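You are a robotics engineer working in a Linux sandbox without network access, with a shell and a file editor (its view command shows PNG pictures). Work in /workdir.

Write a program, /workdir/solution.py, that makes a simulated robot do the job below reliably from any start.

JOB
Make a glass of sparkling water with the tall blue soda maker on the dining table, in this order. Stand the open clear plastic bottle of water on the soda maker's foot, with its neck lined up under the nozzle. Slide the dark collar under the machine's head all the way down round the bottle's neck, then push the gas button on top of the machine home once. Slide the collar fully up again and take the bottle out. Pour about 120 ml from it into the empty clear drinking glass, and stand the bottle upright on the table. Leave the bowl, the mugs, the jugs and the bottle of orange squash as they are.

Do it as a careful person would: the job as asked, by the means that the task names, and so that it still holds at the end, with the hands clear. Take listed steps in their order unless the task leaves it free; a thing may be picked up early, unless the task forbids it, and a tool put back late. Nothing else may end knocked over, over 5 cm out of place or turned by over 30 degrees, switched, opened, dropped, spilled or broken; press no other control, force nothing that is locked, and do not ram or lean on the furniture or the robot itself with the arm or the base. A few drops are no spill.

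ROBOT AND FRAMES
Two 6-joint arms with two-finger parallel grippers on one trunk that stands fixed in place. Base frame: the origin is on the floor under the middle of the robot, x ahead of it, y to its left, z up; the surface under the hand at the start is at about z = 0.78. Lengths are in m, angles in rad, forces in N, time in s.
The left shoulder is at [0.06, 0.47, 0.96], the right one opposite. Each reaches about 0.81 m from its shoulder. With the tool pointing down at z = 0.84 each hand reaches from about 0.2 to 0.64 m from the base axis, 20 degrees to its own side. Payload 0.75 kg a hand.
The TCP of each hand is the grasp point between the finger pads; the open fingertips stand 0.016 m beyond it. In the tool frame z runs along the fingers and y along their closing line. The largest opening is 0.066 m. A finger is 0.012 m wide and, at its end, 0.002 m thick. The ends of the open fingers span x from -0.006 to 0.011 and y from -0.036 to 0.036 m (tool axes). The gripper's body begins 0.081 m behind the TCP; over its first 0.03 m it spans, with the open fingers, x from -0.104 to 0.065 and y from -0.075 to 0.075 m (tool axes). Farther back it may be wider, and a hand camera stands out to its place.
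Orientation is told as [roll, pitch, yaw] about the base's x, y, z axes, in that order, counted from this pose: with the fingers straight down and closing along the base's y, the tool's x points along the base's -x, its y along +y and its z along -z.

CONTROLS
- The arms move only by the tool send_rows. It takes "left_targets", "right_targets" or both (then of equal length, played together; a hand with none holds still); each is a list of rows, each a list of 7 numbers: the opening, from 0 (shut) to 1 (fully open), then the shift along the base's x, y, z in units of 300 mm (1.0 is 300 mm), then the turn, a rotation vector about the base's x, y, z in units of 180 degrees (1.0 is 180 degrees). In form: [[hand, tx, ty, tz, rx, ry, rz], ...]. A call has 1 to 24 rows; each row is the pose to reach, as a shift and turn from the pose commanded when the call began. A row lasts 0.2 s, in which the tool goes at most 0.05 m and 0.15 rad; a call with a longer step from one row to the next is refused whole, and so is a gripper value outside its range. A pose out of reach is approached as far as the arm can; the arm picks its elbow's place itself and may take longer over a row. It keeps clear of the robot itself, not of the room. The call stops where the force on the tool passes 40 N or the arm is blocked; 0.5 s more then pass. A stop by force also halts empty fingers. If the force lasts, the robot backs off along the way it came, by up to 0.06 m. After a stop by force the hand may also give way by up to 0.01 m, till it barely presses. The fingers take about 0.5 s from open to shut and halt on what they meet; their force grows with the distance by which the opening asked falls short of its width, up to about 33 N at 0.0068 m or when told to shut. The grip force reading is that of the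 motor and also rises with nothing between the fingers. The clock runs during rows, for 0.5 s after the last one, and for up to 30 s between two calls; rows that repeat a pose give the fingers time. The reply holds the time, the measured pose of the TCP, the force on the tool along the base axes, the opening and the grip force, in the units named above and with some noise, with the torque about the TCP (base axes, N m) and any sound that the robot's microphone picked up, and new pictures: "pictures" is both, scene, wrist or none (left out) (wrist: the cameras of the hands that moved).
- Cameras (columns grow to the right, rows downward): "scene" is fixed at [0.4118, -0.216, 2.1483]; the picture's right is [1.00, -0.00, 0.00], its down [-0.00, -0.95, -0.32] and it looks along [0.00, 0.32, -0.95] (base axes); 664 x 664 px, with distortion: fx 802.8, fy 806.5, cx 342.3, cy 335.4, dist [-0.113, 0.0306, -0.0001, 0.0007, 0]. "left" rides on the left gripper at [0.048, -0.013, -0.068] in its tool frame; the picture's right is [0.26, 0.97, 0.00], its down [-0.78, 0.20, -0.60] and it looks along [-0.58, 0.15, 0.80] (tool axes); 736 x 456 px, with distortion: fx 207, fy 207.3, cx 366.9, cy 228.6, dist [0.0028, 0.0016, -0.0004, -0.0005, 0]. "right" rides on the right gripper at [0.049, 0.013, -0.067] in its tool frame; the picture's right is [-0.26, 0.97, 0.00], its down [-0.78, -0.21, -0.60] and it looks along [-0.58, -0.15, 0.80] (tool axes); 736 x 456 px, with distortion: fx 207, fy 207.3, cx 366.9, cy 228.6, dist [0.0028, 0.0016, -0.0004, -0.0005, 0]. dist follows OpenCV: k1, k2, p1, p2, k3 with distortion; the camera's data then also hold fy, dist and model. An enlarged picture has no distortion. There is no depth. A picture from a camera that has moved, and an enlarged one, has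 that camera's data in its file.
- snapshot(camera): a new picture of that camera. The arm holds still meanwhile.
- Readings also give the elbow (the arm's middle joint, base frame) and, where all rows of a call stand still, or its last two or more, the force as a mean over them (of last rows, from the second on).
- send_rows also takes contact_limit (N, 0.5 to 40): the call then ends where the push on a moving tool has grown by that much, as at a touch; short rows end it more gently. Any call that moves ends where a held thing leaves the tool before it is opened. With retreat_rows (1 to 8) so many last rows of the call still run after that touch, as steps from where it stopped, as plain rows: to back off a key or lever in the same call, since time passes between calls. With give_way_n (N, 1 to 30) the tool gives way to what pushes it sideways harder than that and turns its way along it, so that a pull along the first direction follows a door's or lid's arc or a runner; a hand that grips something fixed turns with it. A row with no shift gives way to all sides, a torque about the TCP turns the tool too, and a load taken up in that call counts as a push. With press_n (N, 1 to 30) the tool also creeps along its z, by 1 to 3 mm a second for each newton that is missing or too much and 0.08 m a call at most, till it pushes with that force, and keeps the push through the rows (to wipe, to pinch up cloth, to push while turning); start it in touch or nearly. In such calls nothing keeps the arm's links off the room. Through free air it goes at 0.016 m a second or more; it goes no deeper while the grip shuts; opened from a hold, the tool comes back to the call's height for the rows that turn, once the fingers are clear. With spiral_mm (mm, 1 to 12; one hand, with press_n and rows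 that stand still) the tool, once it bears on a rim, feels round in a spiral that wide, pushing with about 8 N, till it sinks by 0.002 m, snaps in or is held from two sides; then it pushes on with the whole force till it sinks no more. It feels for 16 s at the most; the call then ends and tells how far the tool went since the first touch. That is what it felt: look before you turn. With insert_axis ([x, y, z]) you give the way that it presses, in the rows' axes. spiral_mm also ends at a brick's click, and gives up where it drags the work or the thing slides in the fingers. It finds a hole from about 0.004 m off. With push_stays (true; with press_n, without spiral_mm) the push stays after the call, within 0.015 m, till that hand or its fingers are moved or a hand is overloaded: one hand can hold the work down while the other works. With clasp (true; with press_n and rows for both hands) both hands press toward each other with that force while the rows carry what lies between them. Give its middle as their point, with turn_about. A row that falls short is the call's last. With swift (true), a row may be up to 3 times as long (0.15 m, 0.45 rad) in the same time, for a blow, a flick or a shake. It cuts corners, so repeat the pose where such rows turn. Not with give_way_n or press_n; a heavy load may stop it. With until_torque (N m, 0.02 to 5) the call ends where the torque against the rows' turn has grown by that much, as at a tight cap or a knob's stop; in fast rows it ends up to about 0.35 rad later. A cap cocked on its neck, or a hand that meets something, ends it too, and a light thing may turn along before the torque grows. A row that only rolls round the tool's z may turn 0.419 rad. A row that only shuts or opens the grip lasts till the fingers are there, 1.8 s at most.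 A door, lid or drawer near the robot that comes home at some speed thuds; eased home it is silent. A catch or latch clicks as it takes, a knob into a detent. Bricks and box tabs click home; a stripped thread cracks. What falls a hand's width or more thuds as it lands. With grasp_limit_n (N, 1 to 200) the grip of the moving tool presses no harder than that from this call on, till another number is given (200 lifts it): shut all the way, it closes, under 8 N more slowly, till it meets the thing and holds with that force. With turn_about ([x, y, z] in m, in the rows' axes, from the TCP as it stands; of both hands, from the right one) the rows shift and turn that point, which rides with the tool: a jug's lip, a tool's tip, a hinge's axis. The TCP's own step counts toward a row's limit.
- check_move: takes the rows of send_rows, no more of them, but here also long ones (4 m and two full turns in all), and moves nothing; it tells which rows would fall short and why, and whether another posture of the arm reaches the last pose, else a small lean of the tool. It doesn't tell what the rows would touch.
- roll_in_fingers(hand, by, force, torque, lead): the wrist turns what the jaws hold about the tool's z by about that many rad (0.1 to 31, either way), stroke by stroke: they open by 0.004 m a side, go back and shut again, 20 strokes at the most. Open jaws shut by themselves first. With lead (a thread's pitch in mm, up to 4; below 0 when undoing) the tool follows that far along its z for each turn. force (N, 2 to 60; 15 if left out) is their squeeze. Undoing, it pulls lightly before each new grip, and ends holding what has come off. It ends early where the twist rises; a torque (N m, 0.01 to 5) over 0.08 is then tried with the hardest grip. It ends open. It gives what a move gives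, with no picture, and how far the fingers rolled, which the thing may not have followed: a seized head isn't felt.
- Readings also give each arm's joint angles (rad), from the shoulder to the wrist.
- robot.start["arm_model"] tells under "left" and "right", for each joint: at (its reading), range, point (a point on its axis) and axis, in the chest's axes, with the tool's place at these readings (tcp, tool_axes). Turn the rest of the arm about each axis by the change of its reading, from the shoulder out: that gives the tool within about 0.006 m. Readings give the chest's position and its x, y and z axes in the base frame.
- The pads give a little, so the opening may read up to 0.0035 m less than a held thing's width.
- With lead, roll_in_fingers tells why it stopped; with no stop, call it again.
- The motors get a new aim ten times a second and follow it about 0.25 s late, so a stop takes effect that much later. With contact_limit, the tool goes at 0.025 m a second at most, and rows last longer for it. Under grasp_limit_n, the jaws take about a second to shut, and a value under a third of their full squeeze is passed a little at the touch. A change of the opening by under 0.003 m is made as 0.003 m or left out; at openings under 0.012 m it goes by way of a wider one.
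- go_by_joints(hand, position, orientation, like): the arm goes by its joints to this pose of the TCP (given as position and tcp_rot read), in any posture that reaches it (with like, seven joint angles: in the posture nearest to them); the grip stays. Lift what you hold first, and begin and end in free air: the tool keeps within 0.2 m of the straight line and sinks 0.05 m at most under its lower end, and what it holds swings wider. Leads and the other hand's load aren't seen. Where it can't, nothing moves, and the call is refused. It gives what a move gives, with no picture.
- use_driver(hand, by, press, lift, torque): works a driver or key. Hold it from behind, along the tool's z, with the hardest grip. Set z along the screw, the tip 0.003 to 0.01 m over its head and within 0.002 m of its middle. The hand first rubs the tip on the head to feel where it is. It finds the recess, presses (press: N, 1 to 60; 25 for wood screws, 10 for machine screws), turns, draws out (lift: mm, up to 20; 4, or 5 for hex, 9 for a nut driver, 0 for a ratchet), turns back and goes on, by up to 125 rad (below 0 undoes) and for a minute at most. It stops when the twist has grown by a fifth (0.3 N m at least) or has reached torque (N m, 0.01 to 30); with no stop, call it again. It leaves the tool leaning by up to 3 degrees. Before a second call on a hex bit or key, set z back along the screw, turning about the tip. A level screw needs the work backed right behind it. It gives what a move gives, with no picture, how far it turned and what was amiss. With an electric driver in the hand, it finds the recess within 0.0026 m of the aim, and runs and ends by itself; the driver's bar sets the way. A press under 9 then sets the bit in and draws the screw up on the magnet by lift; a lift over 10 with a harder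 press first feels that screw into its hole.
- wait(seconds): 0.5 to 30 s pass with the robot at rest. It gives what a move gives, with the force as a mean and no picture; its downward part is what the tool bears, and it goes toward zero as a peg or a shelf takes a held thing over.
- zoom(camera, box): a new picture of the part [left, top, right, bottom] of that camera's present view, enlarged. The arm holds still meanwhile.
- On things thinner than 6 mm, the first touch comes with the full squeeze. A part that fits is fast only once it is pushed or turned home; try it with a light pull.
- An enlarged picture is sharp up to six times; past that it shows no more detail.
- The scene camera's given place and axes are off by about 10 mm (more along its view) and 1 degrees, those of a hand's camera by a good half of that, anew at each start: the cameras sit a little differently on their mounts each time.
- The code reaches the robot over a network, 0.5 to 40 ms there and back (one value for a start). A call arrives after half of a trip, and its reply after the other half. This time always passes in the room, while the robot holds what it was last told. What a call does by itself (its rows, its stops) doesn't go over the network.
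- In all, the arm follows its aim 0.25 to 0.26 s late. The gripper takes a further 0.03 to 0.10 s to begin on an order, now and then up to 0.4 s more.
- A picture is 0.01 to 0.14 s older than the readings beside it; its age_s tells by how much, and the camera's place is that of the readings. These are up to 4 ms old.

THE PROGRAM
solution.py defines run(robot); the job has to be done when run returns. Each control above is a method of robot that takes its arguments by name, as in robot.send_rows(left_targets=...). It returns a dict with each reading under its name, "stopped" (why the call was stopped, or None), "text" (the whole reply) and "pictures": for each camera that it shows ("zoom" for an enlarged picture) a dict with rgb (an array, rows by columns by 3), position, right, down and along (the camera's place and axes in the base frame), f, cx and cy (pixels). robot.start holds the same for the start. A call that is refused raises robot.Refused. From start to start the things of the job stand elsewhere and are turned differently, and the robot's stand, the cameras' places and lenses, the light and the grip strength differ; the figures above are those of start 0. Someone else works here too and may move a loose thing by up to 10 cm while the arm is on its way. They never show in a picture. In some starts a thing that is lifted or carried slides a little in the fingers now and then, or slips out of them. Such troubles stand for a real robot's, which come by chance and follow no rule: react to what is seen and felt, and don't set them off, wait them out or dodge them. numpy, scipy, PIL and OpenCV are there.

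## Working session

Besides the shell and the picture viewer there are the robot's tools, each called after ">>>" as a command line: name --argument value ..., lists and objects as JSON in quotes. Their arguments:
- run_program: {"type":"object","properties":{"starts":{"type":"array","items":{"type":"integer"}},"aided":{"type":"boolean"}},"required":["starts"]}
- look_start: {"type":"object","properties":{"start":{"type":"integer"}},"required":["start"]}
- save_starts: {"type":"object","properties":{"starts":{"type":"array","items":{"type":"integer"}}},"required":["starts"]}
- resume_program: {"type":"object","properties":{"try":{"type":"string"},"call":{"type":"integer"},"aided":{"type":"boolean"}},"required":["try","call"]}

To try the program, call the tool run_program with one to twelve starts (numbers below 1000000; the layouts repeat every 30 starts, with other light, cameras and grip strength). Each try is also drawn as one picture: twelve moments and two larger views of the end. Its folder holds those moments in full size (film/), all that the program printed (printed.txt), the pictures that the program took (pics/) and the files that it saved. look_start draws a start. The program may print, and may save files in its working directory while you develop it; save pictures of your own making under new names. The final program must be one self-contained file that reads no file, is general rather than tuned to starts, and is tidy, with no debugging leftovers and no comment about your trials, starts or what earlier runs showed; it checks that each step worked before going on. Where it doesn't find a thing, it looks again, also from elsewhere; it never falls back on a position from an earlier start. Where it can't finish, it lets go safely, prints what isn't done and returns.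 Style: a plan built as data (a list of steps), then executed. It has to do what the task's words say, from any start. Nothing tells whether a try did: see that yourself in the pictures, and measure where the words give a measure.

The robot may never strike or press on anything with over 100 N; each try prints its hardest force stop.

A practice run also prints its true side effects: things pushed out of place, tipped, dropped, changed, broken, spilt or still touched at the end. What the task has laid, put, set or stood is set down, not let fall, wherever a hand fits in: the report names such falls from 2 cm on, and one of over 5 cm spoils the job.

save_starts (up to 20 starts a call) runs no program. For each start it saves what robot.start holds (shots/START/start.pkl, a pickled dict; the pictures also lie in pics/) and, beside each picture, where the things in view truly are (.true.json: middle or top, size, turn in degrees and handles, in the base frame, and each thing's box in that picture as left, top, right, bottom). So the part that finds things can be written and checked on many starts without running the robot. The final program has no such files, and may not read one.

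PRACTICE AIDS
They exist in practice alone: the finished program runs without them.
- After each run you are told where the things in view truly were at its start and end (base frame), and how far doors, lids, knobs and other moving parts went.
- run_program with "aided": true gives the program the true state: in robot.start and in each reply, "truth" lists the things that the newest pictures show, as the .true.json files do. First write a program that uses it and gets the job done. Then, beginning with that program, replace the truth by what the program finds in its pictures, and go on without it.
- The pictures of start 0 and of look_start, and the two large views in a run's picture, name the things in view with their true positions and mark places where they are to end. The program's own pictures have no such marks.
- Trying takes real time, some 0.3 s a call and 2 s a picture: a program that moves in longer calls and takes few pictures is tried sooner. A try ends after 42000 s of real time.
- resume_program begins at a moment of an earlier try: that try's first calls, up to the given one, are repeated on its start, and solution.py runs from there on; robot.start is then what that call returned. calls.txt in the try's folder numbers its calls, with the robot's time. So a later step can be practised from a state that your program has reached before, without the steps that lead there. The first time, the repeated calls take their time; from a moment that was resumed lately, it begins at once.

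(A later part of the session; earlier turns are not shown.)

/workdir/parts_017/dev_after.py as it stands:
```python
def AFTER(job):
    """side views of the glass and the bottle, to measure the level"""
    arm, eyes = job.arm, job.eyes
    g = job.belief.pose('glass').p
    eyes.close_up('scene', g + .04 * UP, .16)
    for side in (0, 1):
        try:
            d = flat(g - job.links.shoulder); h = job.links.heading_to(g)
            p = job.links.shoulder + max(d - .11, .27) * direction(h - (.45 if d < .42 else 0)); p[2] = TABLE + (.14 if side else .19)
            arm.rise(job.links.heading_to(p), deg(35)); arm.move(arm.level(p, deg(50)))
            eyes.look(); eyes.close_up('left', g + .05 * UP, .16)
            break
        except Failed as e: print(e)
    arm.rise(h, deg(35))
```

```bash
cd /workdir; cat parts/c_arm.py parts/d_eyes.py
```

```text
# ---------------------------------------------------------------- the arm

class Arm:
    """Moves the left hand to true poses, allowing for sag, friction and the readings' errors.

    A joint trails its aim by one lag when it turns down and by another when it
    turns up. Both follow from its lever on the hand; the rest is learnt on the way.
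    """

    BIAS = np.array([0, 0.0265, 0, 0, 0, 0])
    SAG = np.array([0, 0.0745, 0.010, 0.038, 0.038, 0])         # per m of lever
    BOTTLE_SAG = np.array([0, 0.022, 0.013, 0.012, 0.012, 0])   # per m of lever
    FRICTION = np.array([0.003, 0.001, 0.0075, 0.003, 0.0045, 0.003])
    DRAG = np.array([0, 0.035, 0, 0, 0, 0])                     # friction per m of lever

    def __init__(self, robot, links, belief):
        self.robot, self.links, self.belief = robot, links, belief
        self.grip, self.clicks, self.strained, self.reading = 1.0, 0, False, None
        self.note(robot.start)
        self.aim, self.trim = self.reading.joints, np.zeros((2, 6))

    def note(self, reply):
        tool, joints = tool_reading(reply), self.links.joints(reply)
        if self.reading is not None:
            moved = np.abs(joints - self.reading.joints).max()
            self.belief.loosen("joints", min(0.001 + 0.03 * moved, 0.015))
            self.clicks += "click" in reply["text"]
        rest = self.links.forward(joints)[0].inverse() @ tool
        self.reply, self.reading = reply, Reading(tool, joints, rest, reply["left_opening"])

    @property
    def pose(self):
        return self.belief.pose("hand", self.reading)

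    @property
    def joints(self):
        return self.reading.joints + self.belief.x[self.belief.slot["joints"]]

    @property
    def holding(self):
        return self.belief.parent.get("bottle") == "hand"

    @property
    def force(self):
        """The size of the upright force on the hand."""
        return abs(self.reply["left_ft_force"][2])

    def solve(self, goal, q, mode=IN_PLANE):
        q, miss = self.links.solve(goal @ self.reading.rest.inverse(), q, mode)
        if miss > 0.003:
            raise Failed("a place is out of reach")
        return q

    # ---- lags

    def lags(self, q):
        """How far the aim leads each joint as it turns down, and as it turns up."""
        lever = self.links.forward(q)[1][2]
        middle = self.BIAS + (self.SAG + self.holding * self.BOTTLE_SAG) * lever
        return middle + np.outer((-1, 1), self.FRICTION + self.DRAG * np.abs(lever)) + self.trim

    def learn(self, fell=False, rose=False):
        """A joint that has just turned shows one of its lags; any other stands between the two."""
        low, high = self.lags(self.reading.joints)
        lag = self.aim - self.reading.joints
        fell, rose = fell | (lag < low), rose | (lag > high)
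        self.trim = self.trim + [fell * (lag - low), rose * (lag - high)]
        widened = self.trim[1] - self.trim[0]
        excess = widened - np.clip(widened, -self.FRICTION - 0.005 * (self.DRAG > 0), 0.008)
        self.trim = self.trim + [excess * rose, -excess * ~rose]

    # ---- commands

    def send(self, aim, reply):
        self.note(reply)
        self.aim = aim
        if reply["stopped"] or "out of reach" in reply["text"]:
            self.aim, self.trim = self.reading.joints, np.zeros((2, 6))
            raise Failed(reply["stopped"] or "a place is out of reach")

    def play(self, aims):
        """Sends one row for each set of joint angles."""
        for first in range(0, len(aims), 20):
            batch, origin = aims[first:first + 20], self.links.forward(self.aim)[0]
            twists = [origin.twist_to(self.links.forward(q)[0]) for q in batch]
            rows = [[self.grip, *map(float, np.r_[t[:3] / 0.3, t[3:] / np.pi])] for t in twists]
            self.send(batch[-1], self.robot.send_rows(left_targets=rows))

    def paced(self, path, pace):
        """Points along a path, up to pace apart, easing in and out."""
        poses = [self.links.forward(q)[0] for q in path]
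        twists = np.array([a.twist_to(b) for a, b in zip(poses, poses[1:])])
        cost = np.maximum(np.linalg.norm(twists[:, :3], axis=1), np.linalg.norm(twists[:, 3:], axis=1) / 3.3)
        cost = np.r_[0, np.cumsum(cost + 1e-9)]
        steps = np.arange(int(cost[-1] / pace) + 2)
        speeds = np.minimum(1, 0.5 * (1 + np.minimum(steps, steps[::-1])))
        marks = np.cumsum(speeds) / speeds.sum() * cost[-1]
        return np.column_stack([np.interp(marks, cost, joint) for joint in np.transpose(path)])

    def travel(self, path, pace, free=True):
        """Follows a path of true joint angles; a joint's slack is taken up before it turns."""
        before = self.reading.joints
        path = np.array(path) + (before - self.joints)
        low, high = self.lags(before)
        slack, aims = (self.aim - before - low) / (high - low), [self.aim]
        slack, self.strained = np.clip(slack, *((0.3, 0.7) if self.strained else (0, 1))), False
        for here, there in zip(path, path[1:]):
            slack = np.where(there - here > 0.0007, np.maximum(slack, 0.92), slack)
            slack = np.where(there - here < -0.0007, np.minimum(slack, 0.08), slack)
            aims += [q + (self.lags(q) * [1 - slack, slack]).sum(0) for q in (here, there)]
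        self.play(self.paced(aims, pace))
        if free:
            moved, last = self.reading.joints - before, path[-1] - path[-2]
            self.learn((moved < -0.004) & (last < 0), (moved > 0.004) & (last > 0))

    def swing(self, q):
        """Takes the empty hand to a posture, joint by joint."""
        aim = q + self.lags(q).mean(0) - self.trim.mean(0) + self.reading.joints - self.joints
        goal, like = self.links.forward(aim)[0] @ self.reading.rest, np.zeros(7)
        like[self.links.moving] = aim
        angles = Rotation.from_matrix(goal.R @ FINGERS_DOWN).as_euler("xyz")
        self.send(aim, self.robot.go_by_joints(hand="left", position=goal.p.tolist(),
                                               orientation=angles.tolist(), like=like.tolist()))
        self.trim, self.strained = np.zeros((2, 6)), False
        self.learn()

    def move(self, goal, pace=0.025, mode=IN_PLANE, free=True):
        """Goes straight to a pose."""
        start, path = self.pose, [self.joints]
        twist = start.twist_to(goal)
        count = 1 + int(max(np.linalg.norm(twist[:3]) / 0.02, np.linalg.norm(twist[3:]) / 0.08))
        for part in np.arange(1, count + 1) / count:
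            path.append(self.solve(start.nudged(part * twist), path[-1], mode))
        self.travel(path, pace, free)

    def settle(self, goal, within=0.001, tries=5):
        """Takes out what sag and friction leave of the way to a pose."""
        for _ in range(tries):
            miss = self.pose.twist_to(self.links.forward(self.solve(goal, self.joints))[0] @ self.reading.rest)
            if np.linalg.norm(miss[:3]) < within and np.linalg.norm(miss[3:]) < 8 * within:
                break
            self.move(goal, 0.015)

    def glide(self, goal, stride=0.025):
        """Goes straight to a pose in short strides, each of which corrects the last."""
        start = self.pose
        twist = start.twist_to(goal)
        count = 1 + int(np.linalg.norm(twist[:3]) / stride)
        for part in np.arange(1, count + 1) / count:
            self.move(start.nudged(part * twist), 0.015)

    def nudge(self, twist, pace, mode):
        """Moves the aim on from where it is, wherever the hand may have got to."""
        goal = self.links.forward(self.aim)[0].nudged(twist)
        self.play(self.paced([self.aim, self.links.solve(goal, self.aim, mode)[0]], pace))

    def push(self, shift, mode=IN_PLANE):
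        """Presses on by a shift; tells whether the hand followed."""
        if not self.strained:
            self.move(self.pose.shifted(0.002 * unit(shift)), 0.01, free=False)
        before, self.strained = self.pose.p, True
        self.nudge(np.r_[shift, 0, 0, 0], 0.006, mode)
        return (self.pose.p - before) @ shift > 0.3 * shift @ shift

    def set_grip(self, grip):
        """Stops pressing, if the arm does, and then moves the fingers."""
        if self.strained:
            self.travel([self.joints] * 2, 0.015, free=False)
        if grip != self.grip:
            self.grip = grip
            self.play([self.aim] * 4)

    def wait(self, seconds):
        self.note(self.robot.wait(seconds=seconds))

    # ---- poses

    def level(self, point, pitch=0.0, roll=0.0):
        """The hand at a point, with the fingers pointing away from the shoulder."""
        return Pose(np.array(point, float), attitude(self.links.heading_to(point), pitch, roll))

    def short_of(self, pose, distance):
        """A pose drawn back towards the shoulder, as far as the arm can fold."""
        room = flat(pose.p - self.links.shoulder) - 0.31
        return pose.shifted(-np.clip(room, 0, distance) * direction(heading_of(pose.R[:, 2])))

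    def rise(self, heading=None, pitch=deg(4)):
        """Folds the arm, with the hand above the bottle and clear of the soda maker."""
        heading = self.links.heading_to(self.pose.p) if heading is None else heading
        point = self.links.shoulder + 0.34 * direction(heading) + (0.16 + 0.05 * pitch) * UP
        self.swing(self.solve(self.level(point, pitch), np.array([-heading, -0.3, 2.5, 0, pitch - 0.7, 0])))

    def go(self, goal):
        """Takes the empty hand to a pose; where it has to swing or tip, it rises first."""
        heading = self.links.heading_to(goal.p)
        if abs(heading - self.links.heading_to(self.pose.p)) > deg(10) or self.pose.R[2, 2] < -0.3:
            self.rise()
            self.rise(heading)
        self.move(goal)


# ---------------------------------------------------------------- looking

class Eyes:
    """Finds things from above, and refines their places with the hand's camera."""

    # The share of an outline that proves a find, by camera.
    NEEDED = {"scene": {"bottle": 0.48, "glass": 0.68}, "left": {"bottle": 0.6, "glass": 0.68}}
    LOOKOUTS = deg([-50, 10, -25])

    def __init__(self, robot, arm, belief):
        self.robot, self.arm, self.belief = robot, arm, belief
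        self.latest = {camera: View(robot.start["pictures"][camera], arm.reading, camera == "left")
                       for camera in ("scene", "left")}

    def view(self, camera):
        picture = self.robot.snapshot(camera=camera)["pictures"][camera]
        self.latest[camera] = View(picture, self.arm.reading, camera == "left")
        return self.latest[camera]

    def close_up(self, camera, point, width=0.38):
        """An enlarged picture round a point. The camera has not moved since its last picture."""
        whole = self.latest[camera]
        seen = self.belief.camera(whole).inverse().place(point)
        half = min(whole.picture["f"] * width / 2 / max(seen[2], 0.1), whole.size.min() / 2)
        centre = np.clip(whole.project(seen), half, whole.size - half)
        box = np.r_[centre - half, centre + half].round().astype(int).tolist()
        return View(self.robot.zoom(camera=camera, box=box)["pictures"]["zoom"], self.arm.reading, whole.on_hand)

    def look(self, *names):
        """Refines the soda maker and these things from the hand; tells whether the last one is there."""
        view = self.view("left")
        return [self.belief.observe(view, name, 0.33) for name in ("machine", *names)][-1] >= 0.33

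    def confirm(self, name):
        if not self.look(*{name} - {"machine"}):
            raise Failed(f"the {name} is not where it was seen")

    def resting(self, name, point):
        """The pose of the bottle or glass if it stands at a point, on the table or on the foot."""
        on_foot = gap_to(FOOT, self.belief.pose("machine").inverse().place(point)) == 0
        return standing(*point[:2], on_foot * FOOT.high[2] + (name == "bottle") * NECK)

    def vacant(self, name, point):
        """Whether the bottle or glass can stand at a point: within reach, and with nothing else there."""
        belief, other = self.belief, "glass" if name == "bottle" else "bottle"
        return (flat(point - self.arm.links.shoulder) < 0.76
                and gap_to(COLUMN, belief.pose("machine").inverse().place(point)) > 0.03
                and (other not in belief.home or flat(belief.pose(other, self.arm.reading).p - point) > 0.06))

    def locate(self, name, near=None, camera="scene"):
        """Searches a hand's breadth round a point, or round where the thing was last seen."""
        belief = self.belief
        near = self.resting(name, belief.pose(name).p if near is None else near).p
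        view = self.close_up(camera, np.r_[near[:2], (TABLE + near[2]) / 2])
        found = belief.sweep(view, name, near[:2] - 0.115, near[:2] + 0.115, near[2] - TABLE, 0.0015, 1.5)
        best = before = belief.saved()
        most = self.NEEDED[camera][name]
        for pose in [pose for _, pose in found if self.vacant(name, pose.p)][:3]:
            belief.restore(before)
            belief.stand(name, self.resting(name, pose.p), 0.003)
            share = belief.observe(view, name, most)
            if share >= most:
                best, most = belief.saved(), share
        belief.restore(best)
        return best is not before

    def views(self):
        """Pictures to search in: as things stand, then with the empty hand at other places."""
        yield "scene", self.view("scene")
        for heading in [] if self.arm.holding else self.LOOKOUTS:
            self.arm.rise()
            self.arm.rise(heading, deg(70))
            yield "scene", self.view("scene")
            yield "left", self.view("left")

    def find_machine(self):
        for camera, view in self.views():
            for _, pose in self.belief.sweep(view, "machine", (0.42, -0.3), (0.8, 0.6), 0.0, 0.01, 3)[:2]:
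                before = self.belief.saved()
                self.belief.stand("machine", pose, 0.03)
                if self.belief.observe(view, "machine", 0.5) >= 0.5:
                    self.belief.loosen("machine", [0.005, 0.005, 0, 0, 0, 0.02])
                    return
                self.belief.restore(before)
        raise Failed("the soda maker is not to be seen")

    def find(self, name):
        """Searches round where the thing was last seen, then all the table in front of the soda maker's back."""
        if name in self.belief.home and self.locate(name):
            return
        x, y, _ = self.belief.pose("machine").p
        for camera, view in self.views():
            if view.on_hand:
                self.belief.observe(view, "machine", 0.4)
            found = self.belief.sweep(view, name, (0.28, y - 0.5), (x + 0.06, y + 0.4), (name == "bottle") * NECK)
            if any(self.locate(name, pose.p, camera) for _, pose in found[:3]):
                return
        raise Failed(f"the {name} is not to be seen")
```

```bash
cd /workdir; cat parts/e_job.py parts/f_pour.py parts/z_plan.py parts/dev_log.py parts/dev_after.py
```

```text
# ---------------------------------------------------------------- the job

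class Job:
    """The steps. Each checks its result, and can be begun again after recover()."""

    CARRY = 0.025         # the bottle's base over the table: just clear of the foot
    SEATED = 0.0045       # the most by which the neck may be off the nozzle
    AJAR = 0.55           # the fingers' opening for the collar's tab
    SHOULDER_LAG = 0.052  # beyond this lag the shoulder's motor is near its limit

    def __init__(self, robot):
        self.links = Linkage(robot.start)
        self.belief = Belief(self.links)
        self.arm = Arm(robot, self.links, self.belief)
        self.eyes = Eyes(robot, self.arm, self.belief)
        self.pouring = Pouring(self)
        self.gassed = False

    # ---- places

    @property
    def machine(self):
        return self.belief.pose("machine")

    @property
    def seat(self):
        return self.machine.place(FOOT.high[2] * UP)

    @property
    def base(self):
        """The middle of the bottle's base."""
        return self.belief.pose("bottle", self.arm.reading).place(-NECK * UP)

    @property
    def dropped(self):
        """How far the collar is below its top."""
        return -self.belief.local("collar").p[2]

    def room(self, points):
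        """The gap between a bottle at these points and the glass or the soda maker's foot."""
        to_glass = flat(points - self.belief.pose("glass").p) - GLASS[-1][0]
        return np.minimum(to_glass, gap_to(FOOT, self.machine.inverse().place(points))) - BOTTLE[0][0]

    def strip(self):
        """Points all over the strip of table in front of the soda maker."""
        grid = np.meshgrid(np.arange(-0.24, -0.05, 0.01), np.arange(-0.4, 0.3, 0.01), [0.0])
        points = self.machine.place(np.stack(grid, -1).reshape(-1, 3))
        return points[flat(points - self.links.shoulder) > 0.31]

    def free_spot(self, near, gap):
        spots = self.strip()
        return spots[(flat(spots - near) + 10 * np.maximum(gap - self.room(spots), 0)).argmin()]

    def gate(self):
        """The point beside the foot from which the bottle goes in under the nozzle."""
        angles = deg(np.arange(-30, 61, 5))
        ways = np.array([np.linspace(self.seat, self.machine.place(-0.16 * direction(a)), 12) for a in angles])
        to_glass = flat(ways - self.belief.pose("glass").p).min(1)
        return ways[(np.minimum(to_glass, 0.11) - 0.01 * np.abs(angles - deg(30))).argmax(), -1]

    # ---- handling the bottle

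    def upright_at(self, base):
        """The hand's pose that has the held bottle upright, with its base at a point."""
        held, neck = self.belief.local("bottle"), base + NECK * UP
        axes = self.arm.level(neck).R
        axes = turn(np.cross(axes @ held.R[:, 2], UP)) @ axes
        return Pose(neck - axes @ held.p, axes)

    def hovering_at(self, point):
        """The same, with the base clear of the foot and the mouth clear of the nozzle."""
        height = np.interp(flat(point - self.seat), (0.03, 0.08), (FOOT.high[2] + 0.0065, self.CARRY))
        return self.upright_at(np.r_[point[:2], TABLE + height])

    def see_hold(self):
        """Sees how the bottle hangs in the fingers."""
        self.belief.loosen("bottle", [0.006, 0.0003, 0.002, 0, 0.015, 0.015])
        return self.eyes.look("bottle")

    def check_hold(self):
        if self.arm.reading.opening < 0.028:
            raise Failed("the bottle has slipped out")
        if not self.see_hold() or flat(self.belief.local("bottle").p[[0, 2]]) > 0.0065:
            raise Failed("the bottle has slid in the fingers")

    def reach_neck(self):
        """Brings the open fingers round the bottle's neck, looking on the way whether it is still there."""
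        arm, eyes = self.arm, self.eyes

        def neck():
            return arm.level(self.base + NECK * UP)

        on_table = self.base[2] < TABLE + 0.005
        if on_table:
            eyes.find("bottle")
        arm.go(arm.short_of(neck(), 0.16))
        arm.set_grip(1)
        for distance in (0.16, 0.07):
            arm.settle(arm.short_of(neck(), distance), distance / 50)
            before = self.base
            if on_table:
                eyes.locate("bottle")
            if flat(self.base - before) > 0.02 or not eyes.look("bottle"):
                eyes.find("bottle")
                raise Failed("the bottle has been moved")
        arm.glide(neck())
        eyes.confirm("bottle")
        arm.settle(neck(), 0.0015)

    def pick_up(self):
        arm, belief = self.arm, self.belief
        if arm.holding:
            return
        self.reach_neck()
        arm.set_grip(0)
        if not 0.031 < arm.reading.opening < 0.041:
            raise Failed("the fingers missed the bottle's neck")
        base, held = self.base, arm.pose.inverse() @ belief.pose("bottle")
        belief.put("bottle", Pose(held.p * (1, 0, 1), held.R), [0.002, 0.001, 0.002, 1e-3, 0.02, 0.02], "hand")
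        belief.loosen("joints", 0.01)
        arm.move(self.hovering_at(base), 0.008, free=False)
        self.check_hold()

    def carry(self, goal):
        """Carries the bottle low over the table, round the glass and the foot."""
        if flat(self.base - self.seat) < 0.06:
            self.shift(self.gate())
        self.arm.settle(self.hovering_at(self.base), 0.003, tries=2)
        start, turns = self.base, np.vstack([self.strip(), (self.base + goal) / 2])
        legs = np.concatenate([np.linspace(start, turns, 20), np.linspace(turns, goal, 20)])
        crowding = np.maximum(0.035 - self.room(legs), 0)
        via = turns[(flat(turns - start) + flat(goal - turns) + 10 * (crowding.max(0) + crowding.mean(0))).argmin()]
        straight = flat(via - start) + flat(goal - via) < flat(goal - start) + 0.002
        for point in (goal,) if straight else (via, goal):
            for stop in np.linspace(self.base, point, 2 + int(flat(point - self.base) / 0.12))[1:]:
                self.arm.move(self.hovering_at(stop), 0.015)
                self.check_hold()

    def shift(self, goal):
        """Moves the bottle between the foot and the nozzle, which leave it little play."""
        self.arm.settle(self.hovering_at(self.base), 0.002, tries=3)
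        self.check_hold()
        for stop in np.linspace(self.base, goal, 2 + int(flat(goal - self.base) / 0.025))[1:]:
            self.arm.move(self.hovering_at(stop), 0.015)
            self.check_hold()
            self.arm.settle(self.hovering_at(stop), 0.003, tries=1)

    def set_down(self, spot, within):
        """Lowers the bottle till the hand sinks no more, lets go and backs off."""
        arm = self.arm
        for _ in range(4):
            miss = spot + 0.006 * UP - self.base
            if flat(miss) < within and abs(miss[2]) < 0.003:
                break
            arm.settle(arm.pose.shifted(miss), within, tries=2)
            self.see_hold()
        arm.move(arm.pose.shifted((spot + 0.002 * UP - self.base)[2] * UP), 0.005, free=False)
        for _ in range(8):
            base = self.base
            if not arm.push(-0.004 * UP):
                break
        self.let_go(base, 0.004)

    def let_go(self, base, doubt):
        arm = self.arm
        self.belief.stand("bottle", self.eyes.resting("bottle", base), doubt)
        self.belief.loosen("joints", 0.01)
        arm.set_grip(1)
        arm.glide(arm.short_of(arm.pose, 0.06), 0.03)
        self.eyes.look("bottle")
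        arm.move(arm.short_of(arm.pose, 0.1))

    # ---- handling the collar

    def tab(self, pitch=0.0):
        """The hand's pose with one finger over the collar's tab and one under it."""
        return self.arm.level(self.machine.place(TAB_GRIP - self.dropped * UP), pitch, deg(90))

    def reach_tab(self, pitch):
        arm, eyes = self.arm, self.eyes
        arm.go(arm.short_of(self.tab(pitch), 0.1))
        arm.set_grip(self.AJAR)
        eyes.confirm("collar")
        arm.settle(arm.short_of(self.tab(pitch), 0.04), 0.0015)
        eyes.confirm("collar")
        arm.glide(self.tab(pitch), 0.015)
        arm.settle(self.tab(pitch), 0.0015)

    def drive_tab(self, drop):
        """Presses the gripped tab straight up or down till it stays put at the end of its travel."""
        arm, gripped, stalls = self.arm, self.arm.pose.p, 0
        way = np.sign(self.dropped - drop)
        for _ in range(45):
            went = way * (arm.pose.p - gripped)[2]
            left = abs(self.dropped - drop) - went
            if (stalls >= 2 and left < 0.01 and went > 0.0025) or left < -0.012 or arm.force > 35:
                break
            shift = way * (0.01 if left > 0.02 else 0.005) * UP + 0.3 * (gripped - arm.pose.p) * (1, 1, 0)
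            loaded = (arm.reading.joints - arm.aim)[1] > self.SHOULDER_LAG
            stalls = 0 if arm.push(shift, BY_FOREARM if loaded else IN_PLANE) else stalls + 1

    # ---- steps

    def survey(self):
        self.belief.observe(self.eyes.latest["left"], "fingers", 0.5)
        self.eyes.find_machine()
        self.eyes.find("bottle")
        self.eyes.find("glass")
        self.arm.rise(self.links.heading_to(self.seat))
        self.eyes.confirm("machine")

    def seat_bottle(self):
        self.pick_up()
        if flat(self.base - self.seat) > 0.08:
            self.eyes.locate("glass")
            self.carry(self.gate())
            self.eyes.confirm("machine")
        self.shift(self.seat)
        self.set_down(self.seat, 0.001)
        if flat(self.base - self.seat) > self.SEATED:
            raise Failed("the bottle's neck is not under the nozzle")

    def slide_collar(self, drop):
        """Slides the collar till it is that far below its top."""
        arm, belief = self.arm, self.belief
        if drop and self.dropped < 0.005:
            arm.go(arm.short_of(self.tab(), 0.1))
            if not self.eyes.look("bottle") or flat(self.base - self.seat) > 2 * self.SEATED:
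                self.seat_bottle()
        # Lifting by the forearm pitches the hand up, so it begins pitched down.
        self.reach_tab(0.0 if drop else deg(12) * self.dropped / COLLAR_TRAVEL)
        arm.set_grip(0)
        if not 0.003 < arm.reading.opening < 0.014:
            raise Failed("the fingers missed the collar's tab")
        try:
            self.drive_tab(drop)
        finally:
            depth = np.clip(TABLE + TAB_GRIP[2] - arm.pose.p[2], 0, COLLAR_TRAVEL)
            belief.put("collar", Pose(-depth * UP, np.eye(3)), [1e-4, 1e-4, 0.005, 1e-4, 1e-4, 1e-4], "machine")
            belief.loosen("machine", [0.002, 0.002, 0, 0, 0, 0.015])
        arm.set_grip(self.AJAR)
        arm.move(arm.short_of(self.tab(), 0.06), 0.015)
        self.eyes.confirm("collar")
        if abs(self.dropped - drop) > 0.004:
            raise Failed("the collar is not at its stop")
        arm.move(arm.short_of(self.tab(), 0.11))

    def push_button(self):
        """Pushes with the shut fingertips till the button clicks, and home from there."""
        if self.gassed:
            return
        arm = self.arm

        def over(height):
            hand = arm.level(self.machine.place(BUTTON + height * UP), deg(27))
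            return hand.shifted(-hand.R @ FINGERTIP)

        arm.go(arm.short_of(arm.level(self.seat + 0.385 * UP), 0.19))
        arm.set_grip(0)
        arm.swing(arm.solve(arm.short_of(over(0.045), 0.14), arm.joints))
        self.eyes.confirm("machine")
        clicks = arm.clicks
        try:
            arm.move(over(0.035))
            self.eyes.look()
            arm.settle(over(0.022), 0.003)
            for _ in range(25):
                if arm.clicks > clicks or arm.force > 35 or arm.pose.p[2] < over(-0.014).p[2]:
                    break
                arm.push(-0.004 * UP)
            if arm.clicks == clicks:
                raise Failed("the gas button did not click")
            arm.push(-0.009 * UP)
            arm.wait(1.5)
        finally:
            self.gassed = arm.clicks > clicks
            arm.move(over(0.045))
            arm.move(arm.short_of(over(0.045), 0.14))
            arm.rise()

    def take_out(self):
        self.pick_up()
        if self.room(self.base) < 0:
            self.eyes.locate("glass")
            self.shift(self.gate())

    def pour(self, volume):
        self.pouring.run(volume)

    def stand_bottle(self):
        if self.arm.holding or self.room(self.base) < 0 or not self.eyes.locate("bottle"):
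            self.pick_up()
            spot = self.free_spot(self.machine.place((-0.15, -0.28, 0)), 0.05)
            self.carry(spot)
            self.set_down(spot, 0.005)
        self.arm.rise()
        self.eyes.find("bottle")

    def recover(self):
        """Puts down what is held, draws the hand back and looks whether the soda maker is still there."""
        arm = self.arm
        if "glass" not in self.belief.home:
            return
        if arm.holding and arm.reading.opening < 0.028:
            self.let_go(self.base, 0.01)
        elif arm.holding:
            front = self.machine.place(np.linspace((0, 0, FOOT.high[2]), (-0.045, 0, FOOT.high[2]), 10))
            spots = np.vstack([front, self.free_spot(self.base, 0.015)])
            spot = spots[flat(spots - self.base).argmin()]
            if flat(spot - self.base) > 0.008:
                arm.glide(self.hovering_at(self.base))
                arm.glide(self.hovering_at(spot))
            self.set_down(spot, 0.01)
        else:
            arm.set_grip(1)
            arm.move(arm.short_of(arm.pose, 0.16))
        arm.rise()
        arm.rise(self.links.heading_to(self.seat))
        if not self.eyes.look():
            self.eyes.find_machine()


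# ---------------------------------------------------------------- pouring

class Pouring:
    """Pours in short draughts, and reads the water's level in the glass after each.

    The bottle is rolled about the fingers, with its mouth to the left.
    """

    LOOK = deg(62)      # a tilt at which nothing flows and the hand's camera sees into the glass
    FLOW = 31 / deg(1)  # ml for each rad that the bottle is tipped farther

    def __init__(self, job):
        self.job, self.arm, self.eyes, self.belief = job, job.arm, job.eyes, job.belief
        self.heading = self.tilt = self.poured = 0.0
        self.depth = deg(75)  # the greatest roll of the hand so far, as it is read

    def pose(self, tilt):
        """The hand's pose for a tilt: the lip nears the glass as the bottle's body rises over it."""
        held, glass = self.belief.local("bottle"), self.belief.pose("glass").p
        ahead, left = direction(self.heading), direction(self.heading + np.pi / 2)
        axes, tip = attitude(self.heading), turn(-tilt * ahead)
        axes = tip @ turn(np.cross(axes @ held.R[:, 2], UP)) @ axes
        height = max(0.135, 0.228 * np.cos(tilt) + 0.023 * np.sin(tilt) + Job.CARRY)
        lip = glass - (0.004 + 0.105 * max(0, 1 - tilt / deg(65))) * left - 0.002 * ahead + height * UP
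        return Pose(lip - tip @ (0.016 * left + (0.228 - NECK) * UP) - axes @ held.p, axes)

    def choose_heading(self):
        """Points the fingers as straight from the shoulder as the joints' limits allow."""
        links = self.job.links
        for offset in deg(np.arange(0, 76, 12.5)):
            self.heading = links.heading_to(self.belief.pose("glass").p) + offset
            q = links.solve(self.arm.level(self.pose(0).p), self.arm.joints, IN_PLANE)[0]
            for tilt in deg(np.arange(0, 101, 20)):
                q, miss = links.solve(self.pose(tilt), q)
                if miss > 0.001 or np.abs(q[:, None] - links.limits).min() < 0.2:
                    break
            else:
                return
        raise Failed("the glass is out of reach")

    def tip_to(self, tilt, pace=0.015):
        path = [self.arm.joints]
        for part in np.linspace(self.tilt, tilt, 2 + int(abs(tilt - self.tilt) / 0.08))[1:]:
            path.append(self.arm.solve(self.pose(part), path[-1], FREELY))
        self.tilt = tilt
        self.arm.travel(path, pace)

    def roll(self):
        return np.arccos(-self.arm.reading.tool.R[2, 0])

    def draught(self, depth):
        """Tips the bottle to a roll, the last of the way by the wrist alone, and back again."""
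        arm = self.arm
        self.tip_to(self.tilt + depth - deg(5) - self.roll())
        self.tip_to(self.tilt + depth - deg(3) - self.roll(), 0.008)
        for part in (0.8, 1, 1):
            short = depth - self.roll()
            if short > deg(0.1):
                arm.nudge(np.r_[0, 0, 0, -part * short * arm.reading.tool.R[:, 2]], 0.002, FREELY)
        self.depth = max(depth, self.roll())
        arm.wait(2)
        self.tilt += deg(3)
        self.tip_to(self.LOOK, 0.02)
        arm.wait(1)

    def measure(self):
        self.job.check_hold()
        return 0.0

    def fill(self, volume):
        for depth in deg([78, 81, 84, 86, 87.5, 88.5, 89.5, 90.3]):
            self.measure()
            self.draught(depth)
        self.measure()

    def run(self, volume):
        job, arm = self.job, self.arm
        job.pick_up()
        if not self.eyes.locate("glass"):
            job.carry(job.free_spot(job.machine.place((-0.15, -0.28, 0)), 0.05))
            self.eyes.find("glass")
        self.choose_heading()
        job.carry((self.pose(0) @ self.belief.local("bottle")).p)
        arm.move(self.pose(0), 0.015, FREELY)
        try:
            for tilt in (deg(30), deg(48), self.LOOK):
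                self.tip_to(tilt)
                job.check_hold()
            self.fill(volume)
        finally:
            self.tip_to(0.0, 0.02)
            arm.move(job.hovering_at(job.base), 0.015, FREELY)


Step = namedtuple("Step", "what action arguments")

PLAN = [
    Step("find the soda maker, the bottle and the glass", Job.survey, ()),
    Step("stand the bottle under the nozzle", Job.seat_bottle, ()),
    Step("slide the collar down", Job.slide_collar, (COLLAR_TRAVEL,)),
    Step("push the gas button", Job.push_button, ()),
    Step("slide the collar up", Job.slide_collar, (0.0,)),
    Step("take the bottle out", Job.take_out, ()),
    Step("pour 120 ml into the glass", Job.pour, (120,)),
    Step("stand the bottle on the table", Job.stand_bottle, ()),
]
TRIES = 6


def attempt(robot, action, *arguments):
    """Runs an action; returns what went wrong, or None."""
    try:
        action(*arguments)
    except (Failed, robot.Refused) as trouble:
        return str(trouble)
    return None


def run(robot):
    job = Job(robot)
    for index, step in enumerate(PLAN):
        for _ in range(TRIES):
            trouble = attempt(robot, step.action, job, *step.arguments)
            if trouble is None:
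                print(f"Done: {step.what}.")
                break
            print(f"Trying to {step.what}: {trouble}.")
            attempt(robot, job.recover)
        else:
            print("Not done: " + "; ".join(rest.what for rest in PLAN[index:]) + ".")
            return


# ---- DEV
import pickle, copy, time, traceback, sys
LOG = []
TRUTH = {}
JOB = []
STD = ('left_', 'right_', 'chest', 'clock', 'left joints', 'right joints')
def mm(v): return np.round(np.asarray(v) * 1000, 1).tolist()
def dg(v): return np.round(np.degrees(v), 1).tolist()
def callers(): return '<'.join(f.name for f in traceback.extract_stack()[::-1] if f.name not in ('g', 'callers', 'play', 'send', 'nudge', '_logged_view', 'travel', 'attempt', 'run', 'wrapped', '<module>', '<listcomp>', '<genexpr>', '__init__', 'view') and 'solution' in f.filename)
def state(b): return dict(x=b.x.copy(), P=b.P.copy(), home={k: tuple(v) for k, v in b.home.items()}, parent=dict(b.parent))
def armstate(a): return dict(aim=a.aim.copy(), trim=a.trim.copy(), grip=a.grip, strained=a.strained)
class Spy:
    def __init__(s, robot):
        s._r = robot; s.start = robot.start; s.Refused = robot.Refused; s.n = 0; s.t = 0; s._truth(robot.start)
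    def _truth(s, r):
        for t in r.get('truth', []) or []: TRUTH[t['name']] = dict(t, n=s.n)
    def __getattr__(s, k):
        f = getattr(s._r, k)
        def g(**kw):
            r = f(**kw); s.n += 1; s._truth(r); s.t = r.get('clock', s.t)
            if k in ('send_rows', 'wait', 'go_by_joints'):
                extra = [l for l in r['text'].split('\n') if l.strip() and not l.startswith(STD + ('stops so far',))]
                LOG.append(dict(k=k, n=s.n, kw=kw, r={a: b for a, b in r.items() if a not in ('pictures', 'text')}, by=callers()))
                j = JOB[0]; a = j.arm
                if 'machine' in j.belief.home:
                    q = j.links.joints(r); tool = tool_reading(r); rd = Reading(tool, q, j.links.forward(q)[0].inverse() @ tool, 0); p = j.belief.pose('hand', rd)
                    print(f"{s.n} t{s.t:.0f} {callers()[:60]} {mm(j.machine.inverse().place(p.p))} F{np.round(r['left_ft_force']).astype(int).tolist()} pitch {dg(np.arcsin(-p.R[2,2]))} roll {dg(np.arccos(-tool.R[2,0]))} op {r['left_opening']}", *(['!!', r['stopped'], extra] if extra or r['stopped'] else []))
            return r
        return g
def versus(job):
    b = job.belief; m = b.pose('machine'); o = ''
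    seat = TRUTH.get("soda maker's seat")
    if seat:
        org = np.array(seat['top']) - [0, 0, .015]
        for n, tn, off in (('bottle', 'soda bottle', .114 - NECK), ('glass', 'juice glass', .0475)):
            if n in b.home and tn in TRUTH and TRUTH[tn]['n'] == job.arm.robot.n:
                p = m.inverse() @ b.pose(n, job.arm.reading); t = TRUTH[tn]
                o += f" {n} true {mm(t['centre'] - org)} tilt {t['tilt']} err {mm(p.place([0, 0, off]) - (t['centre'] - org))};"
        c = TRUTH.get('soda maker collar'); o += f" collar {c and c['now']}/{-b.local('collar').p[2]:.4f}"
    return o
_view_init = View.__init__
def _logged_view(self, picture, reading, on_hand):
    _view_init(self, picture, reading, on_hand)
    p = dict(picture); p['rgb'] = cv2.imencode('.png', np.ascontiguousarray(p['rgb']))[1]
    j = JOB[0]
    LOG.append(dict(k='view', n=j.arm.robot.n, tag=[], by=callers(), on_hand=on_hand, view=(p, (tuple(reading.tool), reading.joints, tuple(reading.rest), reading.opening)),
                    state=state(j.belief), arm=armstate(j.arm), truth=copy.deepcopy(TRUTH)))
    self.entry = LOG[-1]; self.shares = []
View.__init__ = _logged_view
_observe = Belief.observe
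def _logged_observe(self, view, name, needed):
    share = _observe(self, view, name, needed); view.shares.append((name, round(float(share), 2)))
    if name not in view.entry['tag']: view.entry['tag'].append(name)
    view.entry['after'] = state(self)
    return share
Belief.observe = _logged_observe
def _after(cls, name):
    f = getattr(cls, name)
    def wrapped(self, *a, **k):
        r = f(self, *a, **k); j = JOB[0]; e = [l for l in LOG if l['k'] == 'view'][-1]; e['after'] = state(j.belief)
        held = f" held {mm(j.belief.local('bottle').p)} {dg(j.belief.local('bottle').R[1:, 2])} lean {dg(j.belief.pose('bottle', j.arm.reading).R[:2, 2])}" if j.arm.holding else ''
        base = f" base {mm(j.machine.inverse().place(j.base))}" if 'bottle' in j.belief.home and a[:1] == ('bottle',) else ''
        print(f"   {e['n']} {name} {a[:1]} -> {round(float(r), 2)} {SHARES}{base}{held}{versus(j)}"); SHARES.clear()
        return r
    setattr(cls, name, wrapped)
SHARES = []
def _sharing(self, view, name, needed):
    s = _logged_observe(self, view, name, needed); SHARES.append(round(float(s), 2)); return s
Belief.observe = _sharing
_after(Eyes, 'look'); _after(Eyes, 'locate')
_job_init = Job.__init__
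def _job(self, robot): JOB[:] = [self]; _job_init(self, robot)
Job.__init__ = _job
_run = run
def run(robot):
    robot = Spy(robot)
    try:
        _run(robot)
        if 'AFTER' in globals(): AFTER(JOB[0])
    except Exception: print(traceback.format_exc())
    pickle.dump(dict(log=LOG, start={k: v for k, v in robot.start.items() if k != 'pictures'}), open('log.pkl', 'wb'))
    print('\n' * 1500)
def AFTER(job):
    """views of the glass from above and from the side, to measure the level"""
    arm, eyes = job.arm, job.eyes
    eyes.locate('glass'); g = job.belief.pose('glass').p
    eyes.close_up('scene', g + .04 * UP, .16)
    d = flat(g - job.links.shoulder); h = job.links.heading_to(g)
    try:
        p = job.links.shoulder + max(d - .11, .27) * direction(h - (.45 if d < .42 else 0)); p[2] = TABLE + .19
        arm.rise(job.links.heading_to(p), deg(35)); arm.move(arm.level(p, deg(50)))
        eyes.look(); eyes.close_up('left', g + .05 * UP, .16)
    except Failed as e: print(e)
    arm.rise(h, deg(35))
```

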